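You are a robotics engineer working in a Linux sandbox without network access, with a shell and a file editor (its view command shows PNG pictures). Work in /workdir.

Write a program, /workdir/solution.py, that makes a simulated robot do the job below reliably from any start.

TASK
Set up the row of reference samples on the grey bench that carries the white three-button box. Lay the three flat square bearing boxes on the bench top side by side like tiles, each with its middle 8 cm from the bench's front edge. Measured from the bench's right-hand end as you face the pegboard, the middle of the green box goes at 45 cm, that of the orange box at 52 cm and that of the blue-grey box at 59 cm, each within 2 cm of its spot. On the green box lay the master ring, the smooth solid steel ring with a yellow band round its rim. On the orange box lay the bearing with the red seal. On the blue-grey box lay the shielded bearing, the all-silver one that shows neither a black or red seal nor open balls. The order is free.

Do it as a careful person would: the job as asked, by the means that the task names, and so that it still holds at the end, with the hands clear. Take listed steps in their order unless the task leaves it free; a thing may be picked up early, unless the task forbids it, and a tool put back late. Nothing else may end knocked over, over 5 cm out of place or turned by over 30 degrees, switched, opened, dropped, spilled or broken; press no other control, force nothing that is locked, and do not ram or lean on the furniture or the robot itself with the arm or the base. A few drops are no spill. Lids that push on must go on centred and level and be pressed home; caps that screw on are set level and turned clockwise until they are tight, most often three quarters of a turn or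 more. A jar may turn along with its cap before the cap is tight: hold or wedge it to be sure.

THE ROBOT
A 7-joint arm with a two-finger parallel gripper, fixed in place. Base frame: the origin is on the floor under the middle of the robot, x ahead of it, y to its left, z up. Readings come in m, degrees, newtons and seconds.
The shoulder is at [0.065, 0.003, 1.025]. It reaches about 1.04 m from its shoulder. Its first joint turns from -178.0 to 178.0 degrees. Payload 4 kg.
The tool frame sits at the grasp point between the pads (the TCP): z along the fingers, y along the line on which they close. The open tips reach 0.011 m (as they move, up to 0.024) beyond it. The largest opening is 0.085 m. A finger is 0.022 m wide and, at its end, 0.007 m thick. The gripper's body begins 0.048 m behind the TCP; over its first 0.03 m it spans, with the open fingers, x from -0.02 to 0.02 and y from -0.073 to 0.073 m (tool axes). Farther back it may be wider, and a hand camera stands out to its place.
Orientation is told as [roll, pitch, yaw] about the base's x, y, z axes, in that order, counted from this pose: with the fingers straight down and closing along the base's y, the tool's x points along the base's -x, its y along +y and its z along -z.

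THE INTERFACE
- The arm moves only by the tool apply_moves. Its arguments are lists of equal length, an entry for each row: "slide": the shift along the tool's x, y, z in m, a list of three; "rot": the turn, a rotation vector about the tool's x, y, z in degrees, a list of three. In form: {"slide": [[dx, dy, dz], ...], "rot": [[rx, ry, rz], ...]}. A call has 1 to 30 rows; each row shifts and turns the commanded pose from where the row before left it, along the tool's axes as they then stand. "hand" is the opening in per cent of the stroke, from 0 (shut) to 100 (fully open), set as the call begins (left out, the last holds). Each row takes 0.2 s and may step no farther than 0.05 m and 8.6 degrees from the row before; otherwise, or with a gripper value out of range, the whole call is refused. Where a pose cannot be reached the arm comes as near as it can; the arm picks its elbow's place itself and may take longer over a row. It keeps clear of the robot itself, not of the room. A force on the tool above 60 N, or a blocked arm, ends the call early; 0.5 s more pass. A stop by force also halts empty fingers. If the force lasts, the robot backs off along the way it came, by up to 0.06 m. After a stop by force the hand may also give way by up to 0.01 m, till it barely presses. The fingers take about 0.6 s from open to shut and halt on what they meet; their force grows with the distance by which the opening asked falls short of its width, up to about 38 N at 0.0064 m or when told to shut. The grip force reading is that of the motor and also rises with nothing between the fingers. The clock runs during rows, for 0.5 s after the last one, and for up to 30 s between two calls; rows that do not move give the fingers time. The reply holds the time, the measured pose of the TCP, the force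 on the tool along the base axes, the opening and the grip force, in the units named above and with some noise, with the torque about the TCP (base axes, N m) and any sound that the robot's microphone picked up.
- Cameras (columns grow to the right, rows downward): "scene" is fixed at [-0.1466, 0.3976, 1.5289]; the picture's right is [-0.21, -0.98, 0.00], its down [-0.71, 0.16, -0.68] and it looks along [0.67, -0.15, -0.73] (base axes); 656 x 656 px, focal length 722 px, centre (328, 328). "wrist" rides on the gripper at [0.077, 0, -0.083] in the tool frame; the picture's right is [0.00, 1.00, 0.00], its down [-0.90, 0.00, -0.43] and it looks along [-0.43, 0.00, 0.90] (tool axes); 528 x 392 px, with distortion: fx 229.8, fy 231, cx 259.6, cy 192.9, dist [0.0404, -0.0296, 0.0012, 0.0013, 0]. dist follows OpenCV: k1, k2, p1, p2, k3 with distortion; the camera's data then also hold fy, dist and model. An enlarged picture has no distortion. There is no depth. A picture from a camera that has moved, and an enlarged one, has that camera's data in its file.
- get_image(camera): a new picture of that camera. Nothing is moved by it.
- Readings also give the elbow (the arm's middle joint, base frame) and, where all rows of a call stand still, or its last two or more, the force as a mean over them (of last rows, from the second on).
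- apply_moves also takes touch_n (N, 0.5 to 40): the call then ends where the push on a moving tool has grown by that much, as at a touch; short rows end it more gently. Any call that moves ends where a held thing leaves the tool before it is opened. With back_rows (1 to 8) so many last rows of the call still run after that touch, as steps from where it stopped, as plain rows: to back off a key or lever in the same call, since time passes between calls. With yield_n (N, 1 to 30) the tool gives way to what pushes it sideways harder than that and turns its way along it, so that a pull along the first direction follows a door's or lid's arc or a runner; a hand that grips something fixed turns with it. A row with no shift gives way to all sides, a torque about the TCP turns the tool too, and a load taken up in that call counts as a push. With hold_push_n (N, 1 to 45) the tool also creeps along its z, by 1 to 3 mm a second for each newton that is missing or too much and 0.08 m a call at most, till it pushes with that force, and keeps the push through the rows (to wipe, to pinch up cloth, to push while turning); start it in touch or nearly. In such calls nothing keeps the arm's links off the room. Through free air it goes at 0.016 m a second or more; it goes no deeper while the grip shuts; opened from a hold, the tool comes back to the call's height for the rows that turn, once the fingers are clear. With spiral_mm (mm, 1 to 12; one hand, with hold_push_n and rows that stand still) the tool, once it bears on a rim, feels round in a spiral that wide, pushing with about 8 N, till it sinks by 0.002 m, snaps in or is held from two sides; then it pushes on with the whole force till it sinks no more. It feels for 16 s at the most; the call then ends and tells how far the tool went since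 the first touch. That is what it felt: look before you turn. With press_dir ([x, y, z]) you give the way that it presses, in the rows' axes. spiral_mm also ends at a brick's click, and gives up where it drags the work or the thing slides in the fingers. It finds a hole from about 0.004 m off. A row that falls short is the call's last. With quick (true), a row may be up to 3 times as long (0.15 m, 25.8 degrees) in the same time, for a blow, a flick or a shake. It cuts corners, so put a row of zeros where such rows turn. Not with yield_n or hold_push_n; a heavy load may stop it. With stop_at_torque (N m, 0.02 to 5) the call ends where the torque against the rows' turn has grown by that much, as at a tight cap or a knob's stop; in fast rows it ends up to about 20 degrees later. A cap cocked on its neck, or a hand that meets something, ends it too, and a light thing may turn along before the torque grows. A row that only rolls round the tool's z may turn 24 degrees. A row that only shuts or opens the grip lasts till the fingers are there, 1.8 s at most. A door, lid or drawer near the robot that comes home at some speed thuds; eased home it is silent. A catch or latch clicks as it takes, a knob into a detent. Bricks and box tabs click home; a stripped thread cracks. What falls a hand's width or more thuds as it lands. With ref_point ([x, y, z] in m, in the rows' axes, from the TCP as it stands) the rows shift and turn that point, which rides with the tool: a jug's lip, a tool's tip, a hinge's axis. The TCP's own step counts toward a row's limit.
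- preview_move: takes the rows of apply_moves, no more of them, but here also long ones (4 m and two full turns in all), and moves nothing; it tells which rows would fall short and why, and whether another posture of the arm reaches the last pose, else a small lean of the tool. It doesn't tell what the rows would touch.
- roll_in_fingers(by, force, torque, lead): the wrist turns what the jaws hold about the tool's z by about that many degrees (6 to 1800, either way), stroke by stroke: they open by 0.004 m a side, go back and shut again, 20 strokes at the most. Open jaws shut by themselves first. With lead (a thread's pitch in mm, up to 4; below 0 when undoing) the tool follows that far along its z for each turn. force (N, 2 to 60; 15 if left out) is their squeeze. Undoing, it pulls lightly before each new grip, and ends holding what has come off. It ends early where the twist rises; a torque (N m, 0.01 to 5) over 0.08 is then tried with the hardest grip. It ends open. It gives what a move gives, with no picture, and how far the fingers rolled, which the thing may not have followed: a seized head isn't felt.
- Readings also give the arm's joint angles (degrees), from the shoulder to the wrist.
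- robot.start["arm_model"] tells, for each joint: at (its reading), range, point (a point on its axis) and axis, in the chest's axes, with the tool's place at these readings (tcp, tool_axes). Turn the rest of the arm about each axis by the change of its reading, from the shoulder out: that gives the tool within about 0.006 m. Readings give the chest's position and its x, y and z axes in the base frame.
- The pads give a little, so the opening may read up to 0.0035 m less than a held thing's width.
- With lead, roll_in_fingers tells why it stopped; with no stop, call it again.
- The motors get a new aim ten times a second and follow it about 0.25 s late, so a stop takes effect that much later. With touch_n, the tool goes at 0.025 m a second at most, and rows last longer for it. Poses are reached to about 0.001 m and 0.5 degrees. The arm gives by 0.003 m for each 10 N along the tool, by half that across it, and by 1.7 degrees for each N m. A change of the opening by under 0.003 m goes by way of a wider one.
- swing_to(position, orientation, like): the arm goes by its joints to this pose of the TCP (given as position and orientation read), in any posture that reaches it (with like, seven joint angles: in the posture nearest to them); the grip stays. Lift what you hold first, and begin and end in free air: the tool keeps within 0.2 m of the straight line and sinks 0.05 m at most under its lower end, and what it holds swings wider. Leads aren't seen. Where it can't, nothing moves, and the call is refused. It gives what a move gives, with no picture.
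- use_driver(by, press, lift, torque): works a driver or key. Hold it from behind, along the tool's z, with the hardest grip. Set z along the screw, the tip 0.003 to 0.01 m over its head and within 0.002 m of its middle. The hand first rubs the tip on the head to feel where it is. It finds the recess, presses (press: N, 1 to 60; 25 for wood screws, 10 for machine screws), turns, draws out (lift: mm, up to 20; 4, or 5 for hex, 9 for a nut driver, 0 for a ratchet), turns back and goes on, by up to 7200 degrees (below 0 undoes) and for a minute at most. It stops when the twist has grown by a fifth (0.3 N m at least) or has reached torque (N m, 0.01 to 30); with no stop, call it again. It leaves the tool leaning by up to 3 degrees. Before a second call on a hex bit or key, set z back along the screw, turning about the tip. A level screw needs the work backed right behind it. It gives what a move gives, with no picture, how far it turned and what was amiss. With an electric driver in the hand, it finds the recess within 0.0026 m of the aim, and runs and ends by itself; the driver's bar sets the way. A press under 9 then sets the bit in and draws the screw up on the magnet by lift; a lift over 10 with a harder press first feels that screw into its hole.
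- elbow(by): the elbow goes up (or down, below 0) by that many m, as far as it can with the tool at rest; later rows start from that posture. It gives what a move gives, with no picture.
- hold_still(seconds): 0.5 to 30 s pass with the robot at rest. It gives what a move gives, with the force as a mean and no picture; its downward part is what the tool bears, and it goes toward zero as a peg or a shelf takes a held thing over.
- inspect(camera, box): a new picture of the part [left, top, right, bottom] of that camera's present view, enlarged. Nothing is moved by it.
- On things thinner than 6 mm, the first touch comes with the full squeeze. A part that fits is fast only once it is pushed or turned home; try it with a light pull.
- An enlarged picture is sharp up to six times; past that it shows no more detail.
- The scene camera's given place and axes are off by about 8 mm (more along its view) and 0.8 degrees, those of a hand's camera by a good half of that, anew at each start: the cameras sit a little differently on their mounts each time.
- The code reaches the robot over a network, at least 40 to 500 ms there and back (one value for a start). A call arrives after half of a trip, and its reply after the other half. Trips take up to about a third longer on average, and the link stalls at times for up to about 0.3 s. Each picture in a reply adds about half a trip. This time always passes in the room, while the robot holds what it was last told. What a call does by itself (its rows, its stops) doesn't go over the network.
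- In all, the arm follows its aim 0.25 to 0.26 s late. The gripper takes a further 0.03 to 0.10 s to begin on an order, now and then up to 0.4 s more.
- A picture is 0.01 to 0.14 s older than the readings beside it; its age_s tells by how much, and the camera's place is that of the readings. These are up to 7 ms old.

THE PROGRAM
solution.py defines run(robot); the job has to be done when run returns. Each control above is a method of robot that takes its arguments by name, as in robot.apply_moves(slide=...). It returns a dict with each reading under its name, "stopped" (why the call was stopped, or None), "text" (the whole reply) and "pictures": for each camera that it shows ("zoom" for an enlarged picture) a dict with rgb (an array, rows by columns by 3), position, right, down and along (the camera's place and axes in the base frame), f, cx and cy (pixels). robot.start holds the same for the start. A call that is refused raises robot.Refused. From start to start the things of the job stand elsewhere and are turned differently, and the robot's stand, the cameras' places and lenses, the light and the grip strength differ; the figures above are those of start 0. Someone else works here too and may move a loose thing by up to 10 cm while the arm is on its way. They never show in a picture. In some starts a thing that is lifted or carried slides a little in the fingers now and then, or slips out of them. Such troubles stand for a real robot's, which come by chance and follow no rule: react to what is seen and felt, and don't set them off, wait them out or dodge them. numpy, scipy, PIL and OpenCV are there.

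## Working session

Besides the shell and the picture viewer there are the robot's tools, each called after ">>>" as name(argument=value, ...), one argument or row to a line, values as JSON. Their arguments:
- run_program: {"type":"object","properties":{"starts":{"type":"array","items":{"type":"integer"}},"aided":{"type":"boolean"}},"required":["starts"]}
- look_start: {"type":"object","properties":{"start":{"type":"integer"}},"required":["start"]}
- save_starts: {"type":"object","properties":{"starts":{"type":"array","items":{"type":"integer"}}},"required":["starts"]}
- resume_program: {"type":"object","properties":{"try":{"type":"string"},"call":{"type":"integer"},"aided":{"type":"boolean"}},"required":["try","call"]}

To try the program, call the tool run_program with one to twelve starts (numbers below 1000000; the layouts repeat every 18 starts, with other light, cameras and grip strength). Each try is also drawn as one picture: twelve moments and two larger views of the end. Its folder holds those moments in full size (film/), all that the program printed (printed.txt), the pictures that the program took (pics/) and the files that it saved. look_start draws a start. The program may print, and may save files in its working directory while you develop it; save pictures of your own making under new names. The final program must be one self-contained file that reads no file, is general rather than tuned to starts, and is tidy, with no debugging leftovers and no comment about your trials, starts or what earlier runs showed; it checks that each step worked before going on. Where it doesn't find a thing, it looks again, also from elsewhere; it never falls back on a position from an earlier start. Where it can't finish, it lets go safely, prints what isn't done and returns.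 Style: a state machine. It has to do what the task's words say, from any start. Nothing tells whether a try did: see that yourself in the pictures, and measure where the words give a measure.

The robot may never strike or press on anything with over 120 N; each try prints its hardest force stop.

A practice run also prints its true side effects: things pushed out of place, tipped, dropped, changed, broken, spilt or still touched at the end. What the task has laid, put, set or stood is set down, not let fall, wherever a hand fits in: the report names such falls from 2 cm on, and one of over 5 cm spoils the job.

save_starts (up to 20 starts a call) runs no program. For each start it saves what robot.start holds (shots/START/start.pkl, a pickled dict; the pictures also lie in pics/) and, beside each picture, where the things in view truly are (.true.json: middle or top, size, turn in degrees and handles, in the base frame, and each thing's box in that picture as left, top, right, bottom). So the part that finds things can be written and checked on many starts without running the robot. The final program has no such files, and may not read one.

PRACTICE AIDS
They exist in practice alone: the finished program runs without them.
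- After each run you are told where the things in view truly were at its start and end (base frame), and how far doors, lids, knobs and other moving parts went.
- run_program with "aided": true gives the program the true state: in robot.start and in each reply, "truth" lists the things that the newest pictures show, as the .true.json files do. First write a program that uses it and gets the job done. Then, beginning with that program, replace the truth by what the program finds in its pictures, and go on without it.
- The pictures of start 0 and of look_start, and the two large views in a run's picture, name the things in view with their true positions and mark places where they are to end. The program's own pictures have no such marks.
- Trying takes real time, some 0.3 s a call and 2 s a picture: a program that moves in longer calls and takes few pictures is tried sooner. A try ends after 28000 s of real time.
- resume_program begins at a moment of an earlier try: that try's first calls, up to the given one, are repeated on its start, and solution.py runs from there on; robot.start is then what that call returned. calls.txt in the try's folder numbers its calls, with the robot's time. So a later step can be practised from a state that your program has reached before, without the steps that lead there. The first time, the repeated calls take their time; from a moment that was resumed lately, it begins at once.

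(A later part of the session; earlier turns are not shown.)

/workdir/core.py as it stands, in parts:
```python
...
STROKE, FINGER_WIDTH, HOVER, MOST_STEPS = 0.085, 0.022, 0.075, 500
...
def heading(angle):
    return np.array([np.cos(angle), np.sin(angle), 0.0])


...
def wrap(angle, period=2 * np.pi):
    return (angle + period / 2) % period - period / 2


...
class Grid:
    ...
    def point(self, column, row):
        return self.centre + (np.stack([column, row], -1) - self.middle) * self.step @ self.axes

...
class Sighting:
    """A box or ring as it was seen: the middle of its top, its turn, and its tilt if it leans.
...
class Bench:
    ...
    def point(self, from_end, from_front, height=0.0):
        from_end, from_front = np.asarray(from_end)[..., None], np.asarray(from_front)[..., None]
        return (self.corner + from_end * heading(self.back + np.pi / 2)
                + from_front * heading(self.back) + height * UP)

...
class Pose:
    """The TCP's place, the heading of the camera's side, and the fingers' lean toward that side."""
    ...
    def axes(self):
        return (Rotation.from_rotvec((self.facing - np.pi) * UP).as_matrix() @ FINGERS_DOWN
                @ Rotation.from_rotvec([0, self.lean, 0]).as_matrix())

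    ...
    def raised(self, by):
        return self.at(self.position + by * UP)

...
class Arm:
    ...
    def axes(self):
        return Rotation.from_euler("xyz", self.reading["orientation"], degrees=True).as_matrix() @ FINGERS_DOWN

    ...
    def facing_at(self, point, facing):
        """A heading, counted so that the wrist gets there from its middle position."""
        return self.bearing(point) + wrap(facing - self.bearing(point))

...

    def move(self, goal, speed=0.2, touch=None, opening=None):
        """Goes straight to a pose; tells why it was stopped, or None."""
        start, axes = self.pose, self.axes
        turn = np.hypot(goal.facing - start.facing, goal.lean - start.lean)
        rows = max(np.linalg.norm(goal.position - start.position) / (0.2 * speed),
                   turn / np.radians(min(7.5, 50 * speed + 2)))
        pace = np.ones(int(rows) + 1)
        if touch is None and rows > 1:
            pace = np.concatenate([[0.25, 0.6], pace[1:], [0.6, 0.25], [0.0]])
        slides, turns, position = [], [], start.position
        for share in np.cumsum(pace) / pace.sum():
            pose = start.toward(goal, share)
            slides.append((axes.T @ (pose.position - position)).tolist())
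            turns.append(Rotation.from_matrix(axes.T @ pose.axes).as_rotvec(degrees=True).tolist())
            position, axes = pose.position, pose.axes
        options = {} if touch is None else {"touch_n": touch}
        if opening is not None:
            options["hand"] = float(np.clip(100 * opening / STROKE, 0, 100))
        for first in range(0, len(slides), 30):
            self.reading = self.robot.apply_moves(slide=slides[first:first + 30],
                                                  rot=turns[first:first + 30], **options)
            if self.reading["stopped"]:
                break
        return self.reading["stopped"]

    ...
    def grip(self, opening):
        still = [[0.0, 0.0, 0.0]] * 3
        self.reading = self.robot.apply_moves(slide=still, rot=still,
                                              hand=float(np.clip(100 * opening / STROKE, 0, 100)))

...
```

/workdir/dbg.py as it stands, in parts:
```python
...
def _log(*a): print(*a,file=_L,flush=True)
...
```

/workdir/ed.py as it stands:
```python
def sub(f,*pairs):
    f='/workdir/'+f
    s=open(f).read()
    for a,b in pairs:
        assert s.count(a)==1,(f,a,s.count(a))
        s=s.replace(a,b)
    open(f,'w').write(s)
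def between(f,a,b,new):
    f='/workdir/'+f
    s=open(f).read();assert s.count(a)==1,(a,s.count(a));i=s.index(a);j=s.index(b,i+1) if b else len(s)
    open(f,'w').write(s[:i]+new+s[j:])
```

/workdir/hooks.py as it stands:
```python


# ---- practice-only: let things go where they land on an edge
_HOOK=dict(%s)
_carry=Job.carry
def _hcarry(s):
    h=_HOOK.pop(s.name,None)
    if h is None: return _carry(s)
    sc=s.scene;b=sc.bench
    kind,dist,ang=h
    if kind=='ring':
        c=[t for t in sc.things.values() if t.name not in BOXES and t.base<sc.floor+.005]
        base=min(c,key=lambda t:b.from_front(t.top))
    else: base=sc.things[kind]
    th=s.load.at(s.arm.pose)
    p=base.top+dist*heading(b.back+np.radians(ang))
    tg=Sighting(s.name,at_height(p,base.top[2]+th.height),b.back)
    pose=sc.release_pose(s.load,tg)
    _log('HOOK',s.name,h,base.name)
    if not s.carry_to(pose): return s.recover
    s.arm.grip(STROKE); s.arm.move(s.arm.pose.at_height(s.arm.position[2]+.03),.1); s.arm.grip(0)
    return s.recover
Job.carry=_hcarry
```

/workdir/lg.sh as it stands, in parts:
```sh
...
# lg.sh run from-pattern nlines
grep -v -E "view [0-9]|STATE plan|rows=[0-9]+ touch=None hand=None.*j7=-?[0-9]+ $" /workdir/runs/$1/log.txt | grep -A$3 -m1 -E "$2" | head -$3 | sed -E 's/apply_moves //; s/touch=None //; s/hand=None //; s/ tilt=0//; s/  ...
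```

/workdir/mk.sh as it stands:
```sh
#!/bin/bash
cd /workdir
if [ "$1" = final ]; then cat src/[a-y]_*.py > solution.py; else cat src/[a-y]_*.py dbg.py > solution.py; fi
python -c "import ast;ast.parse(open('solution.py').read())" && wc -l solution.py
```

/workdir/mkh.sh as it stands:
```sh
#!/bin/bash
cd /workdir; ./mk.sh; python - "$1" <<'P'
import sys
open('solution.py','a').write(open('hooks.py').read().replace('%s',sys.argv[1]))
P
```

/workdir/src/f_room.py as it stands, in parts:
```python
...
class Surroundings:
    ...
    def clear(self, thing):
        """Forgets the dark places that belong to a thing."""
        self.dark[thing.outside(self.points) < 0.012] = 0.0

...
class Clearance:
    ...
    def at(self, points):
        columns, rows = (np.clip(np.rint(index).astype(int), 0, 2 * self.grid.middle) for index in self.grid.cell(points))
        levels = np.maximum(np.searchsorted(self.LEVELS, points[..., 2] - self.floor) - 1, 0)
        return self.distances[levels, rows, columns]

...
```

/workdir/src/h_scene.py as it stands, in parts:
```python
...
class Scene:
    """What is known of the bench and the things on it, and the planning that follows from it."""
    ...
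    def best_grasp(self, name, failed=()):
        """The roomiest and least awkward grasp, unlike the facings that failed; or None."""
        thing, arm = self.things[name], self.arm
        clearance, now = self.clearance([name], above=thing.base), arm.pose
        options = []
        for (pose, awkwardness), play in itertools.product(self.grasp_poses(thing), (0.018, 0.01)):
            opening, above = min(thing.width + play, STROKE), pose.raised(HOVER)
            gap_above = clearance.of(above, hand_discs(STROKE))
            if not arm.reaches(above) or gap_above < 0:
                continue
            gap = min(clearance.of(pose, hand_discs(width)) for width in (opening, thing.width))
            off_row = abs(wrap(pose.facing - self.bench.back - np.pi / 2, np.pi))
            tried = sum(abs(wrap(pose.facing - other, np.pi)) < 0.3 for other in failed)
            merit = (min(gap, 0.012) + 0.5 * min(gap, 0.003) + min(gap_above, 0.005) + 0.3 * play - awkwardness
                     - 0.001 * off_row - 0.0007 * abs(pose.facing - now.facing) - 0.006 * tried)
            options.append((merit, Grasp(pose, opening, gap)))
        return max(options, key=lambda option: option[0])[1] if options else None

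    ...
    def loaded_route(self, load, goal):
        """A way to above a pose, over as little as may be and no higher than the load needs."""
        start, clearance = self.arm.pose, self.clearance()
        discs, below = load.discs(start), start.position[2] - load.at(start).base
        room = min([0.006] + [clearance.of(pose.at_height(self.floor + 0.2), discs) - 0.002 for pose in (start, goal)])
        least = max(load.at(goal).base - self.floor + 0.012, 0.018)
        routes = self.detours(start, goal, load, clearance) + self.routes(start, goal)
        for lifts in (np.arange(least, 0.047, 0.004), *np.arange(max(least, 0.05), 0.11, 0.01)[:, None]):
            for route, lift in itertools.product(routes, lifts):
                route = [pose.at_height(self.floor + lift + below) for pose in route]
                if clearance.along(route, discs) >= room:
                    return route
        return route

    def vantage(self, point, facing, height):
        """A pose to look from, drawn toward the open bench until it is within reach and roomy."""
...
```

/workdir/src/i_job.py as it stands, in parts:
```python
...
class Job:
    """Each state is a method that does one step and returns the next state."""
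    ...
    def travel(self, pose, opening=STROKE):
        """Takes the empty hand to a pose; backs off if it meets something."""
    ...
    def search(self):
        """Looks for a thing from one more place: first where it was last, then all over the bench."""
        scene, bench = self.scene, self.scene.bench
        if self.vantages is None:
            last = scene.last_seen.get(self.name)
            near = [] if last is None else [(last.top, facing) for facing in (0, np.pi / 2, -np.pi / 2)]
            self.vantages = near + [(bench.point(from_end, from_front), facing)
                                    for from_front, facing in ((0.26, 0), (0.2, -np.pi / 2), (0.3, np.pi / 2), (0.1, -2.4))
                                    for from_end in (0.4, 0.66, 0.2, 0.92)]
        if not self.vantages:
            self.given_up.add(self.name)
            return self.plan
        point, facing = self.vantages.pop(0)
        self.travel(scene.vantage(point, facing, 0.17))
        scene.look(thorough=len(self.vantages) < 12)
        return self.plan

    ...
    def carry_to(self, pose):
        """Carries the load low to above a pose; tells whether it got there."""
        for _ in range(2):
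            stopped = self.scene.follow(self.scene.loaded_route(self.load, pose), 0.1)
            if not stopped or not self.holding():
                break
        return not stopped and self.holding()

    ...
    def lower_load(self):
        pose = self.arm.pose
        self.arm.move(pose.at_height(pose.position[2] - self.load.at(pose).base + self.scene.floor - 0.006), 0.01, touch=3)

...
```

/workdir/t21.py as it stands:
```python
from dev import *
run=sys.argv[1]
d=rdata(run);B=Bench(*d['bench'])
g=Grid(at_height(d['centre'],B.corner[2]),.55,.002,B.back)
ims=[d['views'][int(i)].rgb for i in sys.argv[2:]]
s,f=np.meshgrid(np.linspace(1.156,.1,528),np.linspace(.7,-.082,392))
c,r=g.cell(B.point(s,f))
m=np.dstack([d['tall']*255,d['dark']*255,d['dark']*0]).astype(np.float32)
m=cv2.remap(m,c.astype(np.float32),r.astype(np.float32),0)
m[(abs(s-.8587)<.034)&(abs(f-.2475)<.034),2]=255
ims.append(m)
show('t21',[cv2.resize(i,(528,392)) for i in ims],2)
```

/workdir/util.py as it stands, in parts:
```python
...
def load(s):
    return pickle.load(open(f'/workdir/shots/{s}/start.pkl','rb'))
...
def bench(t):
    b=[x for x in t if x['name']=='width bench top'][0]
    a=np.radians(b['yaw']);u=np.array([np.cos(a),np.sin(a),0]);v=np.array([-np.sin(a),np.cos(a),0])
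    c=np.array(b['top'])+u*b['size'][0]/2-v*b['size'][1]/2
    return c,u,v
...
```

>>> run_program(
  starts=[28],
  aided=true,
)

```text
start 28: the program ran to its end; ended at 316 s after 161 calls; force stops 0; side effects: none; picture: runs/012_start28/film.png
truly, at the start (base frame, m): bearing box middle [0.305, 0.529, 0.811], turned -45.0 degrees; width bench top top [0.483, 0.635, 0.8], turned -45.0 degrees; bearing box middle [0.426, 0.423, 0.811], turned -45.0 degrees; bearing box middle [0.539, 0.31, 0.81], turned -45.0 degrees; width master ring middle [0.433, 0.557, 0.808], turned 72.0 degrees; red sealed bearing middle [0.581, 0.222, 0.808], turned -115.0 degrees; shielded bearing middle [0.638, 0.416, 0.808], turned -19.0 degrees; inner ring middle [0.581, 0.222, 0.808], turned to -0.0 degrees (shut 0.0, open 360.0); inner ring middle [0.553, 0.437, 0.808], turned to -0.0 degrees (shut 0.0, open 360.0); open bearing middle [0.553, 0.437, 0.808], turned -171.0 degrees; inner ring middle [0.493, 0.497, 0.808], turned to -0.0 degrees (shut 0.0, open 360.0); black sealed bearing middle [0.493, 0.497, 0.808], turned 9.0 degrees; m-six by twenty-two cap screw middle [0.64, 0.33, 0.805], turned -25.0 degrees; width gauge start button middle [0.706, 0.303, 0.858], slid to -0.0 (shut 0.0, open 0.004); inner ring middle [0.638, 0.416, 0.808], turned to -0.0 degrees (shut 0.0, open 360.0); locating mandrel middle [0.574, 0.536, 0.817], turned -45.0 degrees
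truly, at the end (base frame, m): bearing box middle [0.473, 0.209, 0.811], turned -45.0 degrees; width bench top top [0.483, 0.635, 0.8], turned -45.0 degrees; bearing box middle [0.421, 0.26, 0.811], turned -45.0 degrees; bearing box middle [0.371, 0.31, 0.81], turned -45.0 degrees; width master ring middle [0.472, 0.209, 0.83], turned 117.0 degrees; red sealed bearing middle [0.422, 0.26, 0.83], turned -116.0 degrees; shielded bearing middle [0.372, 0.308, 0.829], turned -34.0 degrees; inner ring middle [0.422, 0.26, 0.83], turned to 0.0 degrees (shut 0.0, open 360.0); inner ring middle [0.372, 0.308, 0.829], turned to 0.0 degrees (shut 0.0, open 360.0); inner ring middle [0.553, 0.437, 0.808], turned to -0.0 degrees (shut 0.0, open 360.0); open bearing middle [0.553, 0.437, 0.808], turned -171.0 degrees; m-six by twenty-two cap screw middle [0.64, 0.33, 0.805], turned -25.0 degrees; inner ring middle [0.493, 0.497, 0.808], turned to -0.0 degrees (shut 0.0, open 360.0); black sealed bearing middle [0.493, 0.497, 0.808], turned 9.0 degrees; width gauge start button middle [0.706, 0.303, 0.858], slid to -0.0 (shut 0.0, open 0.004); locating mandrel middle [0.574, 0.536, 0.817], turned -45.0 degrees
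truly, parts that move: inner ring turns from 0 (shut) to 360 (open) degrees: -0 at the start, -0 to -0 on the way, 0 at the end; inner ring turns from 0 (shut) to 360 (open) degrees: -0 at the start, -0 to -0 on the way, -0 at the end; inner ring turns from 0 (shut) to 360 (open) degrees: -0 at the start, -0 to -0 on the way, -0 at the end; width gauge start button slides from 0 (shut) to 4 (open) mm: -0 at the start, -0 to -0 on the way, -0 at the end; inner ring turns from 0 (shut) to 360 (open) degrees: -0 at the start, -0 to -0 on the way, 0 at the end; width gauge zero button slides from 0 (shut) to 4 (open) mm: -0 at the start, -0 to -0 on the way, -0 at the end; inner ring turns from 0 (shut) to 360 (open) degrees: -0 at the start, -0 to -0 on the way, -0 at the end; inner ring turns from 0 (shut) to 360 (open) degrees: 0 at the start, 0 to 0 on the way, 0 at the end
The row of samples is set up.
sea:ma sea:ma app:gr app:or app:bl app:ma app:re app:sh che
```

```bash
cd /workdir && sed -n 44,52p runs/011_start28/calls.txt; grep -E "put green|grasp green" runs/012_start28/log.txt | head -5 | cut -c1-120; ls shots | head -30 | tr '\n' ' '; python - <<'E'
import pickle,numpy as np
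d=pickle.load(open('/workdir/shots/10/start.pkl','rb'))
am={k:(np.array(v).tolist()) for k,v in d['arm_model'].items()}
print(am.keys())
open('/workdir/resume.py','w').write('''

_run2=run
def run(robot):
    if 'arm_model' not in robot.start: robot.start['arm_model']=%r
    _run2(robot)
'''%am)
E
./mk.sh; cat resume.py >> solution.py
```

```text
44 105.8 s apply_moves
45 108.1 s apply_moves
46 110.7 s apply_moves
47 113.3 s apply_moves
48 113.7 s get_image
49 116.5 s apply_moves
50 120.5 s apply_moves
51 120.8 s get_image
52 126.0 s apply_moves
  put green s=159.2 d=187.3 h=22.0 a=0.1 q=0.89 err=[0.3, -1.3, 0.1] yaw=0.0 tilt=0
  grasp green facing=-90 lean=0 open=85 gap=51.1
  put green s=791.3 d=187.7 h=22.0 a=0.1 q=0.89 err=[0.2, -0.6, 0.1] yaw=0.0 tilt=0
  grasp green facing=-90 lean=0 open=85 gap=52.3
  put green s=447.0 d=80.1 h=21.2 a=0.2 q=1.00 err=[-0.9, -0.3, -0.7] yaw=0.2 tilt=0
0 1 10 11 12 13 14 15 16 17 2 3 4 5 6 7 8 9 dict_keys(['at', 'range', 'point', 'axis', 'slides', 'tcp', 'tool_axes'])
1639 solution.py
```

>>> resume_program(
  try="011_start28",
  call=50,
  aided=true,
)

```text
start 28: the program ran to its end; ended at 449 s after 161 calls; force stops 0; side effects: none; picture: runs/013_start28/film.png
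truly, at the start (base frame, m): bearing box middle [0.305, 0.529, 0.811], turned -45.0 degrees; width bench top top [0.483, 0.635, 0.8], turned -45.0 degrees; bearing box middle [0.426, 0.423, 0.811], turned -45.0 degrees; bearing box middle [0.539, 0.31, 0.81], turned -45.0 degrees; width master ring middle [0.433, 0.557, 0.808], turned 72.0 degrees; red sealed bearing middle [0.581, 0.222, 0.808], turned -115.0 degrees; shielded bearing middle [0.638, 0.416, 0.808], turned -19.0 degrees; inner ring middle [0.581, 0.222, 0.808], turned to -0.0 degrees (shut 0.0, open 360.0); open bearing middle [0.553, 0.437, 0.808], turned -171.0 degrees; inner ring middle [0.553, 0.437, 0.808], turned to -0.0 degrees (shut 0.0, open 360.0); inner ring middle [0.493, 0.497, 0.808], turned to -0.0 degrees (shut 0.0, open 360.0); black sealed bearing middle [0.493, 0.497, 0.808], turned 9.0 degrees; m-six by twenty-two cap screw middle [0.64, 0.33, 0.805], turned -25.0 degrees; width gauge start button middle [0.706, 0.303, 0.858], slid to -0.0 (shut 0.0, open 0.004); inner ring middle [0.638, 0.416, 0.808], turned to -0.0 degrees (shut 0.0, open 360.0); locating mandrel middle [0.574, 0.536, 0.817], turned -45.0 degrees
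truly, at the end (base frame, m): bearing box middle [0.47, 0.211, 0.811], turned -45.0 degrees; width bench top top [0.483, 0.635, 0.8], turned -45.0 degrees; bearing box middle [0.42, 0.26, 0.811], turned -45.0 degrees; bearing box middle [0.371, 0.31, 0.81], turned -45.0 degrees; width master ring middle [0.472, 0.21, 0.83], turned 116.0 degrees; red sealed bearing middle [0.421, 0.259, 0.83], turned -117.0 degrees; shielded bearing middle [0.372, 0.308, 0.829], turned -34.0 degrees; inner ring middle [0.421, 0.259, 0.83], turned to -0.2 degrees (shut 0.0, open 360.0); inner ring middle [0.372, 0.308, 0.829], turned to 0.0 degrees (shut 0.0, open 360.0); open bearing middle [0.553, 0.437, 0.808], turned -171.0 degrees; inner ring middle [0.553, 0.437, 0.808], turned to -0.0 degrees (shut 0.0, open 360.0); m-six by twenty-two cap screw middle [0.64, 0.33, 0.805], turned -25.0 degrees; inner ring middle [0.493, 0.497, 0.808], turned to -0.0 degrees (shut 0.0, open 360.0); black sealed bearing middle [0.493, 0.497, 0.808], turned 9.0 degrees; width gauge start button middle [0.706, 0.303, 0.858], slid to -0.0 (shut 0.0, open 0.004); locating mandrel middle [0.574, 0.536, 0.817], turned -45.0 degrees
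truly, parts that move: inner ring turns from 0 (shut) to 360 (open) degrees: -0 at the start, -0.2 to -0 on the way, -0.2 at the end; inner ring turns from 0 (shut) to 360 (open) degrees: -0 at the start, -0 to -0 on the way, -0 at the end; inner ring turns from 0 (shut) to 360 (open) degrees: -0 at the start, -0 to -0 on the way, -0 at the end; width gauge start button slides from 0 (shut) to 4 (open) mm: -0 at the start, -0 to -0 on the way, -0 at the end; inner ring turns from 0 (shut) to 360 (open) degrees: -0 at the start, -0 to -0 on the way, 0 at the end; width gauge zero button slides from 0 (shut) to 4 (open) mm: -0 at the start, -0 to -0 on the way, -0 at the end; width bench upper right drawer key turns from 0 (shut) to 90 (open) degrees: -0 at the start, -0 to -0 on the way, -0 at the end; inner ring turns from 0 (shut) to 360 (open) degrees: -0 at the start, -0 to -0 on the way, -0 at the end
The row of samples is set up.
sea:ma sea:ma app:gr app:or app:bl app:ma app:re app:sh che
```

```bash
cd /workdir && grep -A32 "STATE approach green" runs/013_start28/log.txt | grep -v "view [0-9]" | sed -E 's/apply_moves //; s/touch=None //; s/hand=None //; s/ tilt=0//; s/ q=1.00//' | cut -c1-150; ls runs/013_start28/film; cat runs/013_start28/calls.txt | sed -n '1,3p;40,44p'
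```

```text
STATE approach green green s=447.0 d=80.0 h=22.0 a=0.0
  grasp green facing=-89 lean=-30 open=85 gap=11.5
   #40 t=218.3 rows=17 hand=100 pos=[314.4, 604.6, 897.4] F=[-0.3, 0.3, -0.5] w=85.2 j7=-80 
  put green s=856.5 d=248.0 h=22.0 a=0.8 q=0.82 err=[0.3, -1.4, 0.1] yaw=-0.1
  grasp green facing=-89 lean=-30 open=85 gap=11.5
STATE pick green 
   #42 t=221.5 rows=1 hand=100 pos=[313.3, 604.7, 897.7] F=[-0.2, -0.4, 0.5] w=85.2 j7=-79 
   #43 t=225.4 rows=8 touch=4 pos=[314.3, 604.6, 821.0] F=[0.6, 0.0, -0.2] w=85.2 j7=-73 
   #44 t=226.4 rows=1 pos=[312.3, 605.4, 822.3] F=[-0.1, 0.1, 0.6] w=85.2 j7=-74 
   #45 t=227.5 rows=1 pos=[314.0, 604.7, 821.9] F=[-0.2, 0.4, -1.0] w=85.2 j7=-74 
   #46 t=229.2 rows=3 hand=0.0 pos=[313.2, 604.5, 821.1] F=[0.2, 0.6, -0.3] w=68.5 j7=-74 
  load [-16.4, -0.3, 8.4] twist 0.4 err=[1.3, -1.4, 0.1] yaw=-0.1
STATE draw_out  
   #48 t=232.3 rows=8 touch=8 pos=[321.6, 571.2, 823.6] F=[-0.1, 0.0, -2.7] w=68.5 j7=-69 
STATE carry green green s=447.0 d=80.0 h=22.0 a=0.0
  route n=3 lift=34
   #49 t=234.9 rows=6 pos=[323.2, 570.6, 855.2] F=[0.4, -1.2, -1.2] w=68.5 j7=-72 
   #50 t=237.9 rows=11 pos=[333.5, 431.7, 854.7] F=[0.3, 0.0, -3.0] w=68.5 j7=-54 
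   #51 t=242.4 rows=18 pos=[484.1, 196.2, 856.2] F=[0.4, -0.8, -1.4] w=68.5 j7=-32 
STATE set_down green 
  load [-16.4, -0.3, 8.4] twist 0.4 err=[1.4, -1.5, 0.3] yaw=0.1
   #53 t=244.2 rows=1 pos=[483.8, 196.9, 856.1] F=[0.6, 0.8, -1.1] w=68.5 j7=-33 
   #54 t=249.1 rows=21 touch=3 pos=[484.0, 196.7, 821.5] F=[-0.5, 0.5, -1.7] w=68.5 j7=-30 STOP stopped in row 20: the force on the tool changed by as
STATE release green 
   #55 t=250.8 rows=3 hand=99 pos=[484.0, 196.8, 821.6] F=[0.5, -0.3, 0.6] w=84.5 j7=-30 
  put green s=447.6 d=80.0 h=22.4 a=-0.0 err=[1.3, -1.0, 0.5] yaw=0.1
   #56 t=253.4 rows=9 pos=[484.2, 196.5, 896.2] F=[-0.5, 0.2, 0.4] w=84.5 j7=-36 
  put green s=447.9 d=79.6 h=22.0 a=-0.3 q=0.90 err=[0.8, -1.1, 0.1] yaw=-0.2
STATE plan  
00_0s.png
01_36s.png
02_58s.png
03_84s.png
04_110s.png
05_126s.png
06_161s.png
07_192s.png
08_249s.png
09_309s.png
10_366s.png
11_449s.png
1 0.2 s get_image
2 0.8 s get_image
3 5.3 s apply_moves
40 95.6 s apply_moves
41 95.8 s get_image
42 98.1 s apply_moves
43 99.2 s apply_moves
44 103.1 s apply_moves
```

```bash
cd /workdir && cat > hooks2.py <<'E'


# ---- practice-only: first put things in hard places
_HOOK=dict(%s)
_gp=Scene.grasp_poses
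def _hgp(s,th):
    h=_HOOK.get(th.name)
    for p,a in _gp(s,th):
        if h is None or h[3] is None or (abs(np.degrees(p.lean)-h[3])<1 and abs(wrap(p.facing-s.bench.back+np.pi/2))<.1): yield p,a
Scene.grasp_poses=_hgp
_carry=Job.carry
def _hcarry(s):
    h=_HOOK.pop(s.name,None)
    if h is None: return _carry(s)
    sc=s.scene;b=sc.bench
    th=s.load.at(s.arm.pose)
    tg=Sighting(s.name,b.point(h[0],h[1],th.height),b.back)
    now=s.arm.pose
    pose=Pose(tg.top,s.arm.facing_at(tg.top,b.back-np.pi/2+np.radians(h[2])),s.load.lean);pose=pose.at(tg.top-pose.axes@s.load.offset)
    _log('HOOK',s.name,h)
    pre=pose.at(pose.position+.04*heading(pose.facing))
    if not s.carry_to(pre): return s.recover
    s.arm.move(pre.raised(.003),.03,touch=4);s.arm.move(pose.raised(.003),.02,touch=4);s.lower_load()
    s.arm.grip(min(th.width+.016,STROKE));s.load=None
    s.arm.move(s.arm.pose.raised(HOVER),.05,touch=8)
    s.travel(sc.vantage(sc.hub,0,.17));sc.last_seen[s.name]=th;s.tries.clear()
    return s.plan
Job.carry=_hcarry
E
sed 's/hooks.py/hooks2.py/' mkh.sh > mkh2.sh; chmod +x mkh2.sh; ./mkh2.sh "green=(0.93,0.205,60,-30),master=(0.862,0.30,0,-30),red=(0.33,0.035,0,None),**{'blue-grey':(0.42,0.225,30,0)}"
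```

```text
1639 solution.py
```

>>> run_program(
  starts=[0,27],
  aided=true,
)

```text
start 0: the program ran to its end; ended at 565 s after 293 calls; force stops 0; side effects: none; picture: runs/014_start0/film.png
truly, at the start (base frame, m): bearing box middle [0.269, 0.495, 0.811], turned -45.0 degrees; width bench top top [0.447, 0.599, 0.8], turned -45.0 degrees; bearing box middle [0.389, 0.389, 0.811], turned -45.0 degrees; bearing box middle [0.502, 0.276, 0.81], turned -45.0 degrees; width master ring middle [0.396, 0.523, 0.808], turned 72.0 degrees; red sealed bearing middle [0.583, 0.156, 0.808], turned -17.0 degrees; shielded bearing middle [0.601, 0.382, 0.808], turned -19.0 degrees; inner ring middle [0.583, 0.156, 0.808], turned to -0.0 degrees (shut 0.0, open 360.0); width bench upper right drawer key middle [0.56, -0.063, 0.713], turned to -0.0 degrees (shut 0.0, open 90.0); width gauge start button middle [0.67, 0.268, 0.858], slid to -0.0 (shut 0.0, open 0.004); m-six by twenty-two cap screw middle [0.604, 0.296, 0.805], turned -25.0 degrees; width bench upper right drawer middle [0.642, 0.027, 0.652], slid to 0.0 (shut 0.0, open 0.3)
truly, at the end (base frame, m): bearing box middle [0.438, 0.173, 0.811], turned 44.0 degrees; width bench top top [0.447, 0.599, 0.8], turned -45.0 degrees; bearing box middle [0.386, 0.227, 0.811], turned -45.0 degrees; bearing box middle [0.594, 0.257, 0.831], turned -8.0 degrees; width master ring middle [0.438, 0.175, 0.83], turned 70.0 degrees; red sealed bearing middle [0.386, 0.227, 0.83], turned -3.0 degrees; shielded bearing middle [0.601, 0.382, 0.808], turned -19.0 degrees; inner ring middle [0.386, 0.227, 0.83], turned to -0.0 degrees (shut 0.0, open 360.0); inner ring middle [0.516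, 0.403, 0.808], turned to -0.0 degrees (shut 0.0, open 360.0); open bearing middle [0.516, 0.403, 0.808], turned -171.0 degrees; m-six by twenty-two cap screw middle [0.604, 0.296, 0.805], turned -25.0 degrees; black sealed bearing middle [0.456, 0.463, 0.808], turned 9.0 degrees; inner ring middle [0.456, 0.463, 0.808], turned to -0.0 degrees (shut 0.0, open 360.0); width gauge start button middle [0.67, 0.268, 0.858], slid to -0.0 (shut 0.0, open 0.004); inner ring middle [0.601, 0.382, 0.808], turned to -0.0 degrees (shut 0.0, open 360.0); locating mandrel middle [0.537, 0.502, 0.817], turned -45.0 degrees
truly, parts that move: inner ring turns from 0 (shut) to 360 (open) degrees: -0 at the start, -0 to -0 on the way, 0 at the end; width bench upper right drawer key turns from 0 (shut) to 90 (open) degrees: -0 at the start, -0 to -0 on the way, -0 at the end; width gauge start button slides from 0 (shut) to 4 (open) mm: -0 at the start, -0 to -0 on the way, -0 at the end; width bench upper right drawer slides from 0 (shut) to 300 (open) mm: 0 at the start, 0 to 0 on the way, 0 at the end; inner ring turns from 0 (shut) to 360 (open) degrees: -0 at the start, -0 to -0 on the way, -0 at the end; inner ring turns from 0 (shut) to 360 (open) degrees: -0 at the start, -0 to -0 on the way, -0 at the end; inner ring turns from 0 (shut) to 360 (open) degrees: -0 at the start, -0 to -0 on the way, -0 at the end; inner ring turns from 0 (shut) to 360 (open) degrees: -0 at the start, -0 to -0 on the way, -0 at the end
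Not in place: the blue-grey box, the shielded sample
sea:ma sea:ma app:gr rec:gr app:gr app:or app:bl sea:bl sea:bl sea:bl sea:bl sea:bl sea:bl sea:bl sea:bl sea:bl sea:bl sea:bl sea:bl sea:bl sea:bl sea:bl sea:bl sea:bl sea:bl sea:bl sea:bl app:ma sea:ma sea:ma sea:ma sea:ma sea:ma app:ma app:re sea:re app:re che

start 27: the program ran to its end; ended at 786 s after 285 calls; force stops 0; side effects: none; picture: runs/014_start27/film.png
truly, at the start (base frame, m): bearing box middle [0.216, 0.547, 0.811], turned -45.0 degrees; width bench top top [0.447, 0.599, 0.8], turned -45.0 degrees; bearing box middle [0.336, 0.441, 0.811], turned -45.0 degrees; bearing box middle [0.45, 0.328, 0.81], turned -45.0 degrees; width master ring middle [0.343, 0.576, 0.808], turned 72.0 degrees; red sealed bearing middle [0.557, 0.198, 0.808], turned 18.0 degrees; shielded bearing middle [0.549, 0.434, 0.808], turned -19.0 degrees; open bearing middle [0.464, 0.456, 0.808], turned -171.0 degrees; inner ring middle [0.464, 0.456, 0.808], turned to -0.0 degrees (shut 0.0, open 360.0); black sealed bearing middle [0.404, 0.516, 0.808], turned 9.0 degrees; inner ring middle [0.404, 0.516, 0.808], turned to -0.0 degrees (shut 0.0, open 360.0); m-six by twenty-two cap screw middle [0.551, 0.348, 0.805], turned -25.0 degrees; inner ring middle [0.549, 0.434, 0.808], turned to -0.0 degrees (shut 0.0, open 360.0); inner ring middle [0.557, 0.198, 0.808], turned to -0.0 degrees (shut 0.0, open 360.0); locating mandrel middle [0.485, 0.555, 0.817], turned -45.0 degrees; sensor bracket middle [0.432, 0.615, 0.821], turned 55.0 degrees
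truly, at the end (base frame, m): bearing box middle [0.436, 0.176, 0.811], turned 45.0 degrees; width bench top top [0.447, 0.599, 0.8], turned -45.0 degrees; bearing box middle [0.385, 0.227, 0.811], turned -45.0 degrees; bearing box middle [0.336, 0.276, 0.81], turned 45.0 degrees; width master ring middle [0.3, 0.619, 0.808], turned 71.0 degrees; red sealed bearing middle [0.385, 0.226, 0.83], turned -9.0 degrees; shielded bearing middle [0.335, 0.275, 0.829], turned -35.0 degrees; inner ring middle [0.385, 0.226, 0.83], turned to 0.0 degrees (shut 0.0, open 360.0); inner ring middle [0.335, 0.275, 0.829], turned to -0.0 degrees (shut 0.0, open 360.0); m-six by twenty-two cap screw middle [0.551, 0.348, 0.805], turned -25.0 degrees; open bearing middle [0.464, 0.456, 0.808], turned -171.0 degrees; inner ring middle [0.464, 0.456, 0.808], turned to -0.0 degrees (shut 0.0, open 360.0); width gauge start button middle [0.67, 0.268, 0.858], slid to -0.0 (shut 0.0, open 0.004); black sealed bearing middle [0.404, 0.516, 0.808], turned 9.0 degrees; inner ring middle [0.404, 0.516, 0.808], turned to -0.0 degrees (shut 0.0, open 360.0); m-six by twenty-two cap screw middle [0.629, 0.408, 0.805], turned 35.0 degrees
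truly, parts that move: inner ring turns from 0 (shut) to 360 (open) degrees: -0 at the start, -0 to -0 on the way, -0 at the end; inner ring turns from 0 (shut) to 360 (open) degrees: -0 at the start, -0 to -0 on the way, -0 at the end; inner ring turns from 0 (shut) to 360 (open) degrees: -0 at the start, -0 to -0 on the way, -0 at the end; inner ring turns from 0 (shut) to 360 (open) degrees: -0 at the start, -0 to -0 on the way, -0 at the end; width gauge start button slides from 0 (shut) to 4 (open) mm: -0 at the start, -0 to -0 on the way, -0 at the end; inner ring turns from 0 (shut) to 360 (open) degrees: -0 at the start, -0 to -0 on the way, -0 at the end; width gauge zero button slides from 0 (shut) to 4 (open) mm: -0 at the start, -0 to -0 on the way, -0 at the end; inner ring turns from 0 (shut) to 360 (open) degrees: -0 at the start, -0 to -0 on the way, 0 at the end
Not in place: the master sample
sea:ma sea:ma app:gr rec:gr app:gr rec:gr app:gr app:or app:bl sea:bl app:bl app:ma sea:ma app:ma mis app:ma mis app:ma mis app:ma mis app:ma mis app:ma mis app:ma mis app:ma mis app:ma mis app:ma mis app:ma app:re sea:re app:re app:sh che
```

```bash
cd /workdir && grep -A48 "HOOK master" runs/014_start27/log.txt | grep -v -E "view [0-9]|STATE plan" | sed -E 's/apply_moves //; s/touch=None //; s/hand=None //; s/ tilt=0//; s/ q=1.00//' | cut -c1-150 | tail -32; grep -A14 "HOOK blue" runs/014_start0/log.txt | grep -E "view|STOP" | cut -c1-130; grep -A40 "HOOK master" runs/014_start27/log.txt | grep view | tr '\n' ' '
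```

```text
   #142 t=360.1 rows=3 touch=4 pos=[334.4, 584.3, 830.3] F=[0.4, 0.0, -3.6] w=61.3 j7=-97 
   #143 t=363.1 rows=10 touch=4 pos=[306.0, 611.9, 829.9] F=[-0.3, 0.7, -2.3] w=61.3 j7=-100 
   #144 t=365.3 rows=5 touch=3 pos=[306.6, 612.5, 824.0] F=[0.6, 0.4, -0.8] w=61.3 j7=-100 STOP stopped in row 5: the force on the tool changed by as 
   #145 t=367.1 rows=3 hand=92 pos=[306.4, 612.5, 824.0] F=[0.7, -0.7, 0.0] w=78.8 j7=-100 
   #146 t=371.1 rows=8 touch=8 pos=[306.3, 612.3, 899.4] F=[-0.1, -0.4, 0.9] w=78.8 j7=-102 
   #147 t=382.9 rows=13 touch=10 hand=100 pos=[337.8, 371.7, 969.8] F=[-0.4, -0.1, 0.3] w=85.2 j7=-29 
STATE search master 
   #148 t=386.1 rows=9 hand=100 pos=[341.2, 540.1, 969.2] F=[-0.6, -0.6, -0.3] w=85.2 j7=-33 
  fit master [300.3, 619.9, 816.2] q=0.360 m=1.66 slope=0 err=[0.3, 0.9, 0.2]
  put master s=857.0 d=298.6 h=16.0 a=0.0 q=0.36 err=[0.2, 0.9, 0.1]
STATE approach master master s=447.8 d=81.0 h=38.0 a=0.0
  grasp master facing=-105 lean=-30 open=80 gap=-4.2
   #151 t=394.5 rows=15 touch=10 hand=94 pos=[304.8, 612.3, 899.1] F=[-0.9, -0.9, -0.5] w=80.6 j7=-119 
  fit master [300.2, 619.9, 815.2] q=0.342 m=1.42 slope=0 err=[0.2, 0.9, -0.8]
  put master s=856.2 d=298.4 h=16.0 a=0.0 q=0.34 err=[0.6, 0.2, 0.1]
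  grasp master facing=-105 lean=-30 open=80 gap=-6.5
STATE pick master 
   #154 t=399.0 rows=1 hand=94 pos=[305.2, 611.4, 897.7] F=[-0.2, -0.3, 0.0] w=80.6 j7=-118 
   #155 t=401.4 rows=8 touch=4 pos=[305.0, 611.4, 873.5] F=[0.6, -1.1, 1.0] w=80.6 j7=-117 STOP stopped in row 4: the force on the tool changed by as 
STATE missed  
   #156 t=403.8 rows=6 pos=[304.6, 611.9, 899.0] F=[-0.5, 0.8, 0.5] w=80.6 j7=-118 
  fit master [300.1, 620.0, 815.5] q=0.324 m=1.39 slope=0 err=[0.1, 1.0, -0.5]
  put master s=856.6 d=298.5 h=16.0 a=0.0 q=0.32 err=[0.4, 0.5, 0.1]
STATE approach master master s=447.8 d=81.0 h=38.0 a=0.0
  grasp master facing=-105 lean=-30 open=80 gap=-9.0
  fit master [300.2, 620.0, 815.6] q=0.317 m=1.41 slope=0 err=[0.2, 1.0, -0.4]
  put master s=856.6 d=298.5 h=16.0 a=0.0 q=0.32 err=[0.4, 0.5, 0.1]
  grasp master facing=-105 lean=-30 open=80 gap=-9.0
STATE pick master 
   #161 t=421.9 rows=8 touch=4 pos=[305.2, 610.9, 873.2] F=[0.6, -0.3, 0.6] w=80.6 j7=-116 STOP stopped in row 4: the force on the tool changed by as 
STATE missed  
   #162 t=424.1 rows=6 pos=[304.6, 611.4, 898.3] F=[0.0, 0.0, 0.1] w=80.6 j7=-117 
   #104 apply_moves t=228.3 rows=13 touch=4 hand=None pos=[598.3, 248.7, 873.6] F=[0.0, -0.8, 0.4] w=58.0 j7=-52 STOP stopped in r
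   #105 apply_moves t=229.6 rows=16 touch=4 hand=None pos=[597.2, 249.7, 873.8] F=[-0.1, -0.9, 0.0] w=58.0 j7=-52 STOP stopped in 
   #106 apply_moves t=230.8 rows=30 touch=3 hand=None pos=[598.2, 249.0, 873.6] F=[-0.7, 0.4, 0.5] w=58.0 j7=-52 STOP stopped in r
  view 37
  view 50   view 51   view 52   view 53   view 54   view 55   view 56   view 57 
```

```bash
cd /workdir && sed -i 's/^m\[(abs(s-.8587).*/m[np.hypot(s-.857,f-.2986)<.031,2]=255/' t21.py && python t21.py 014_start27 50 54 5; grep -B3 "lift=5" runs/007_*/log.txt | grep -E "STATE|lift" | cut -c1-110
```

```text
runs/007_start11/log.txt:  route n=3 lift=50
runs/007_start13/log.txt:  route n=3 lift=50
runs/007_start15/log.txt:  route n=2 lift=50
```

View /workdir/view/t21.png

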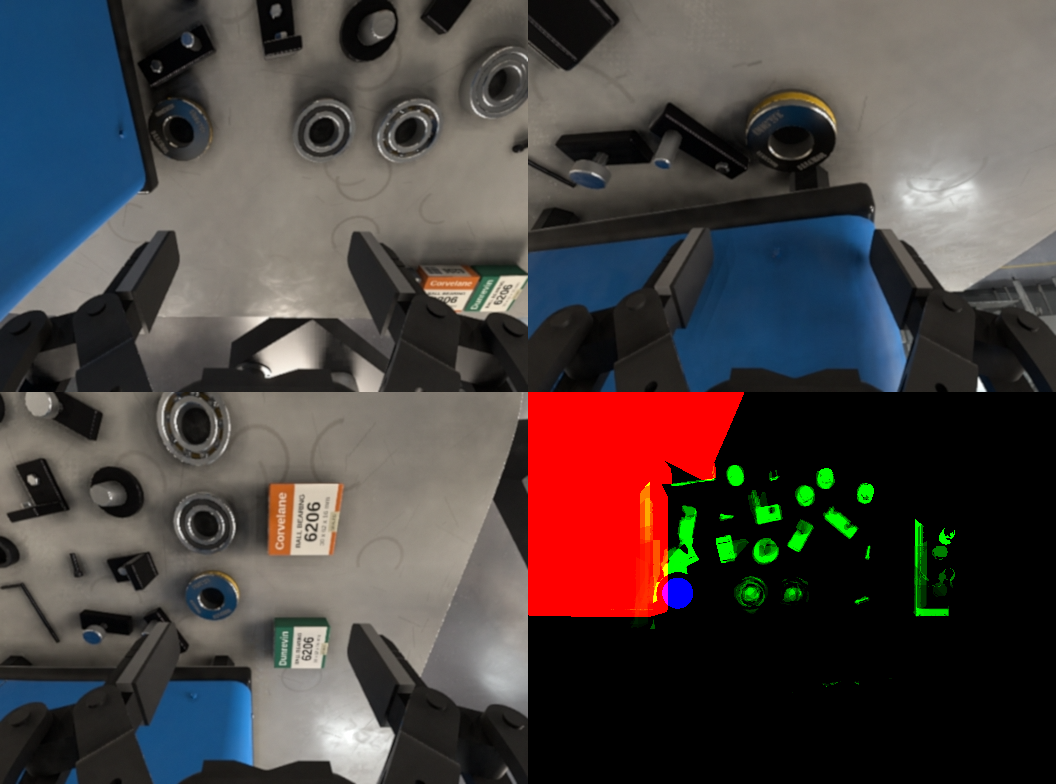

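```bash
cd /workdir && for s in 11 13 15; do grep -E "STATE carry|route n|grasp" runs/007_start$s/log.txt | grep -B2 -A1 "lift=5" | cut -c1-100; done; grep -h -A4 "lift=5" runs/007_start13/log.txt | cut -c1-120
```

```text
STATE carry shielded shielded s=587.9 d=79.5 h=37.0 a=0.0 q=1.00
  route n=3 lift=33
  route n=3 lift=50
STATE carry shielded shielded s=589.8 d=80.1 h=37.0 a=0.0 q=1.00
  route n=3 lift=33
  route n=3 lift=50
STATE carry shielded shielded s=588.6 d=79.4 h=37.0 a=0.0 q=1.00
  route n=3 lift=33
  route n=2 lift=50
  route n=3 lift=50
   #145 apply_moves t=248.1 rows=1 touch=None hand=None pos=[407.4, 346.1, 872.0] F=[-0.4, -0.1, -2.2] w=61.3 j7=78 
   #146 apply_moves t=249.8 rows=6 touch=None hand=None pos=[399.5, 325.3, 871.0] F=[-0.5, -0.2, -2.4] w=61.3 j7=78 
   #147 apply_moves t=252.2 rows=9 touch=None hand=None pos=[335.8, 276.2, 872.7] F=[0.3, 0.3, -2.4] w=61.3 j7=76 
STATE set_down shielded 
```

```bash
cd /workdir && python - <<'E'
from ed import *
sub('src/h_scene.py',
('''            tried = sum(abs(wrap(pose.facing - other, np.pi)) < 0.3 for other in failed)
''','''            tried = sum(np.interp(abs(wrap(pose.facing - other, np.pi)), (0, 0.3), (1, 0)) for other in failed)
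'''),
('- 0.006 * tried)','- 0.01 * tried)'),
('np.arange(least, 0.047, 0.004)','np.arange(least, 0.0485, 0.002)'))
sub('src/i_job.py',
('''            last = scene.last_seen.get(self.name)
            near = [] if last is None else [(last.top, facing) for facing in (0, np.pi / 2, -np.pi / 2)]
            self.vantages = near + [(bench.point(from_end, from_front), facing)
                                    for from_front, facing in ((0.26, 0), (0.2, -np.pi / 2), (0.3, np.pi / 2), (0.1, -2.4))
                                    for from_end in (0.4, 0.66, 0.2, 0.92)]
''','''            self.vantages = []
            if self.name in scene.last_seen:
                scene.upset.add(self.name)
                self.vantages += [(scene.last_seen[self.name].top, facing) for facing in (0, np.pi / 2, -np.pi / 2)]
            for from_front, facing in ((0.26, 0), (0.2, -np.pi / 2), (0.3, np.pi / 2), (0.1, -2.4)):
                self.vantages += [(bench.point(from_end, from_front), facing) for from_end in (0.4, 0.66, 0.2, 0.92)]
'''))
E
./mk.sh
```

```text
1640 solution.py
```

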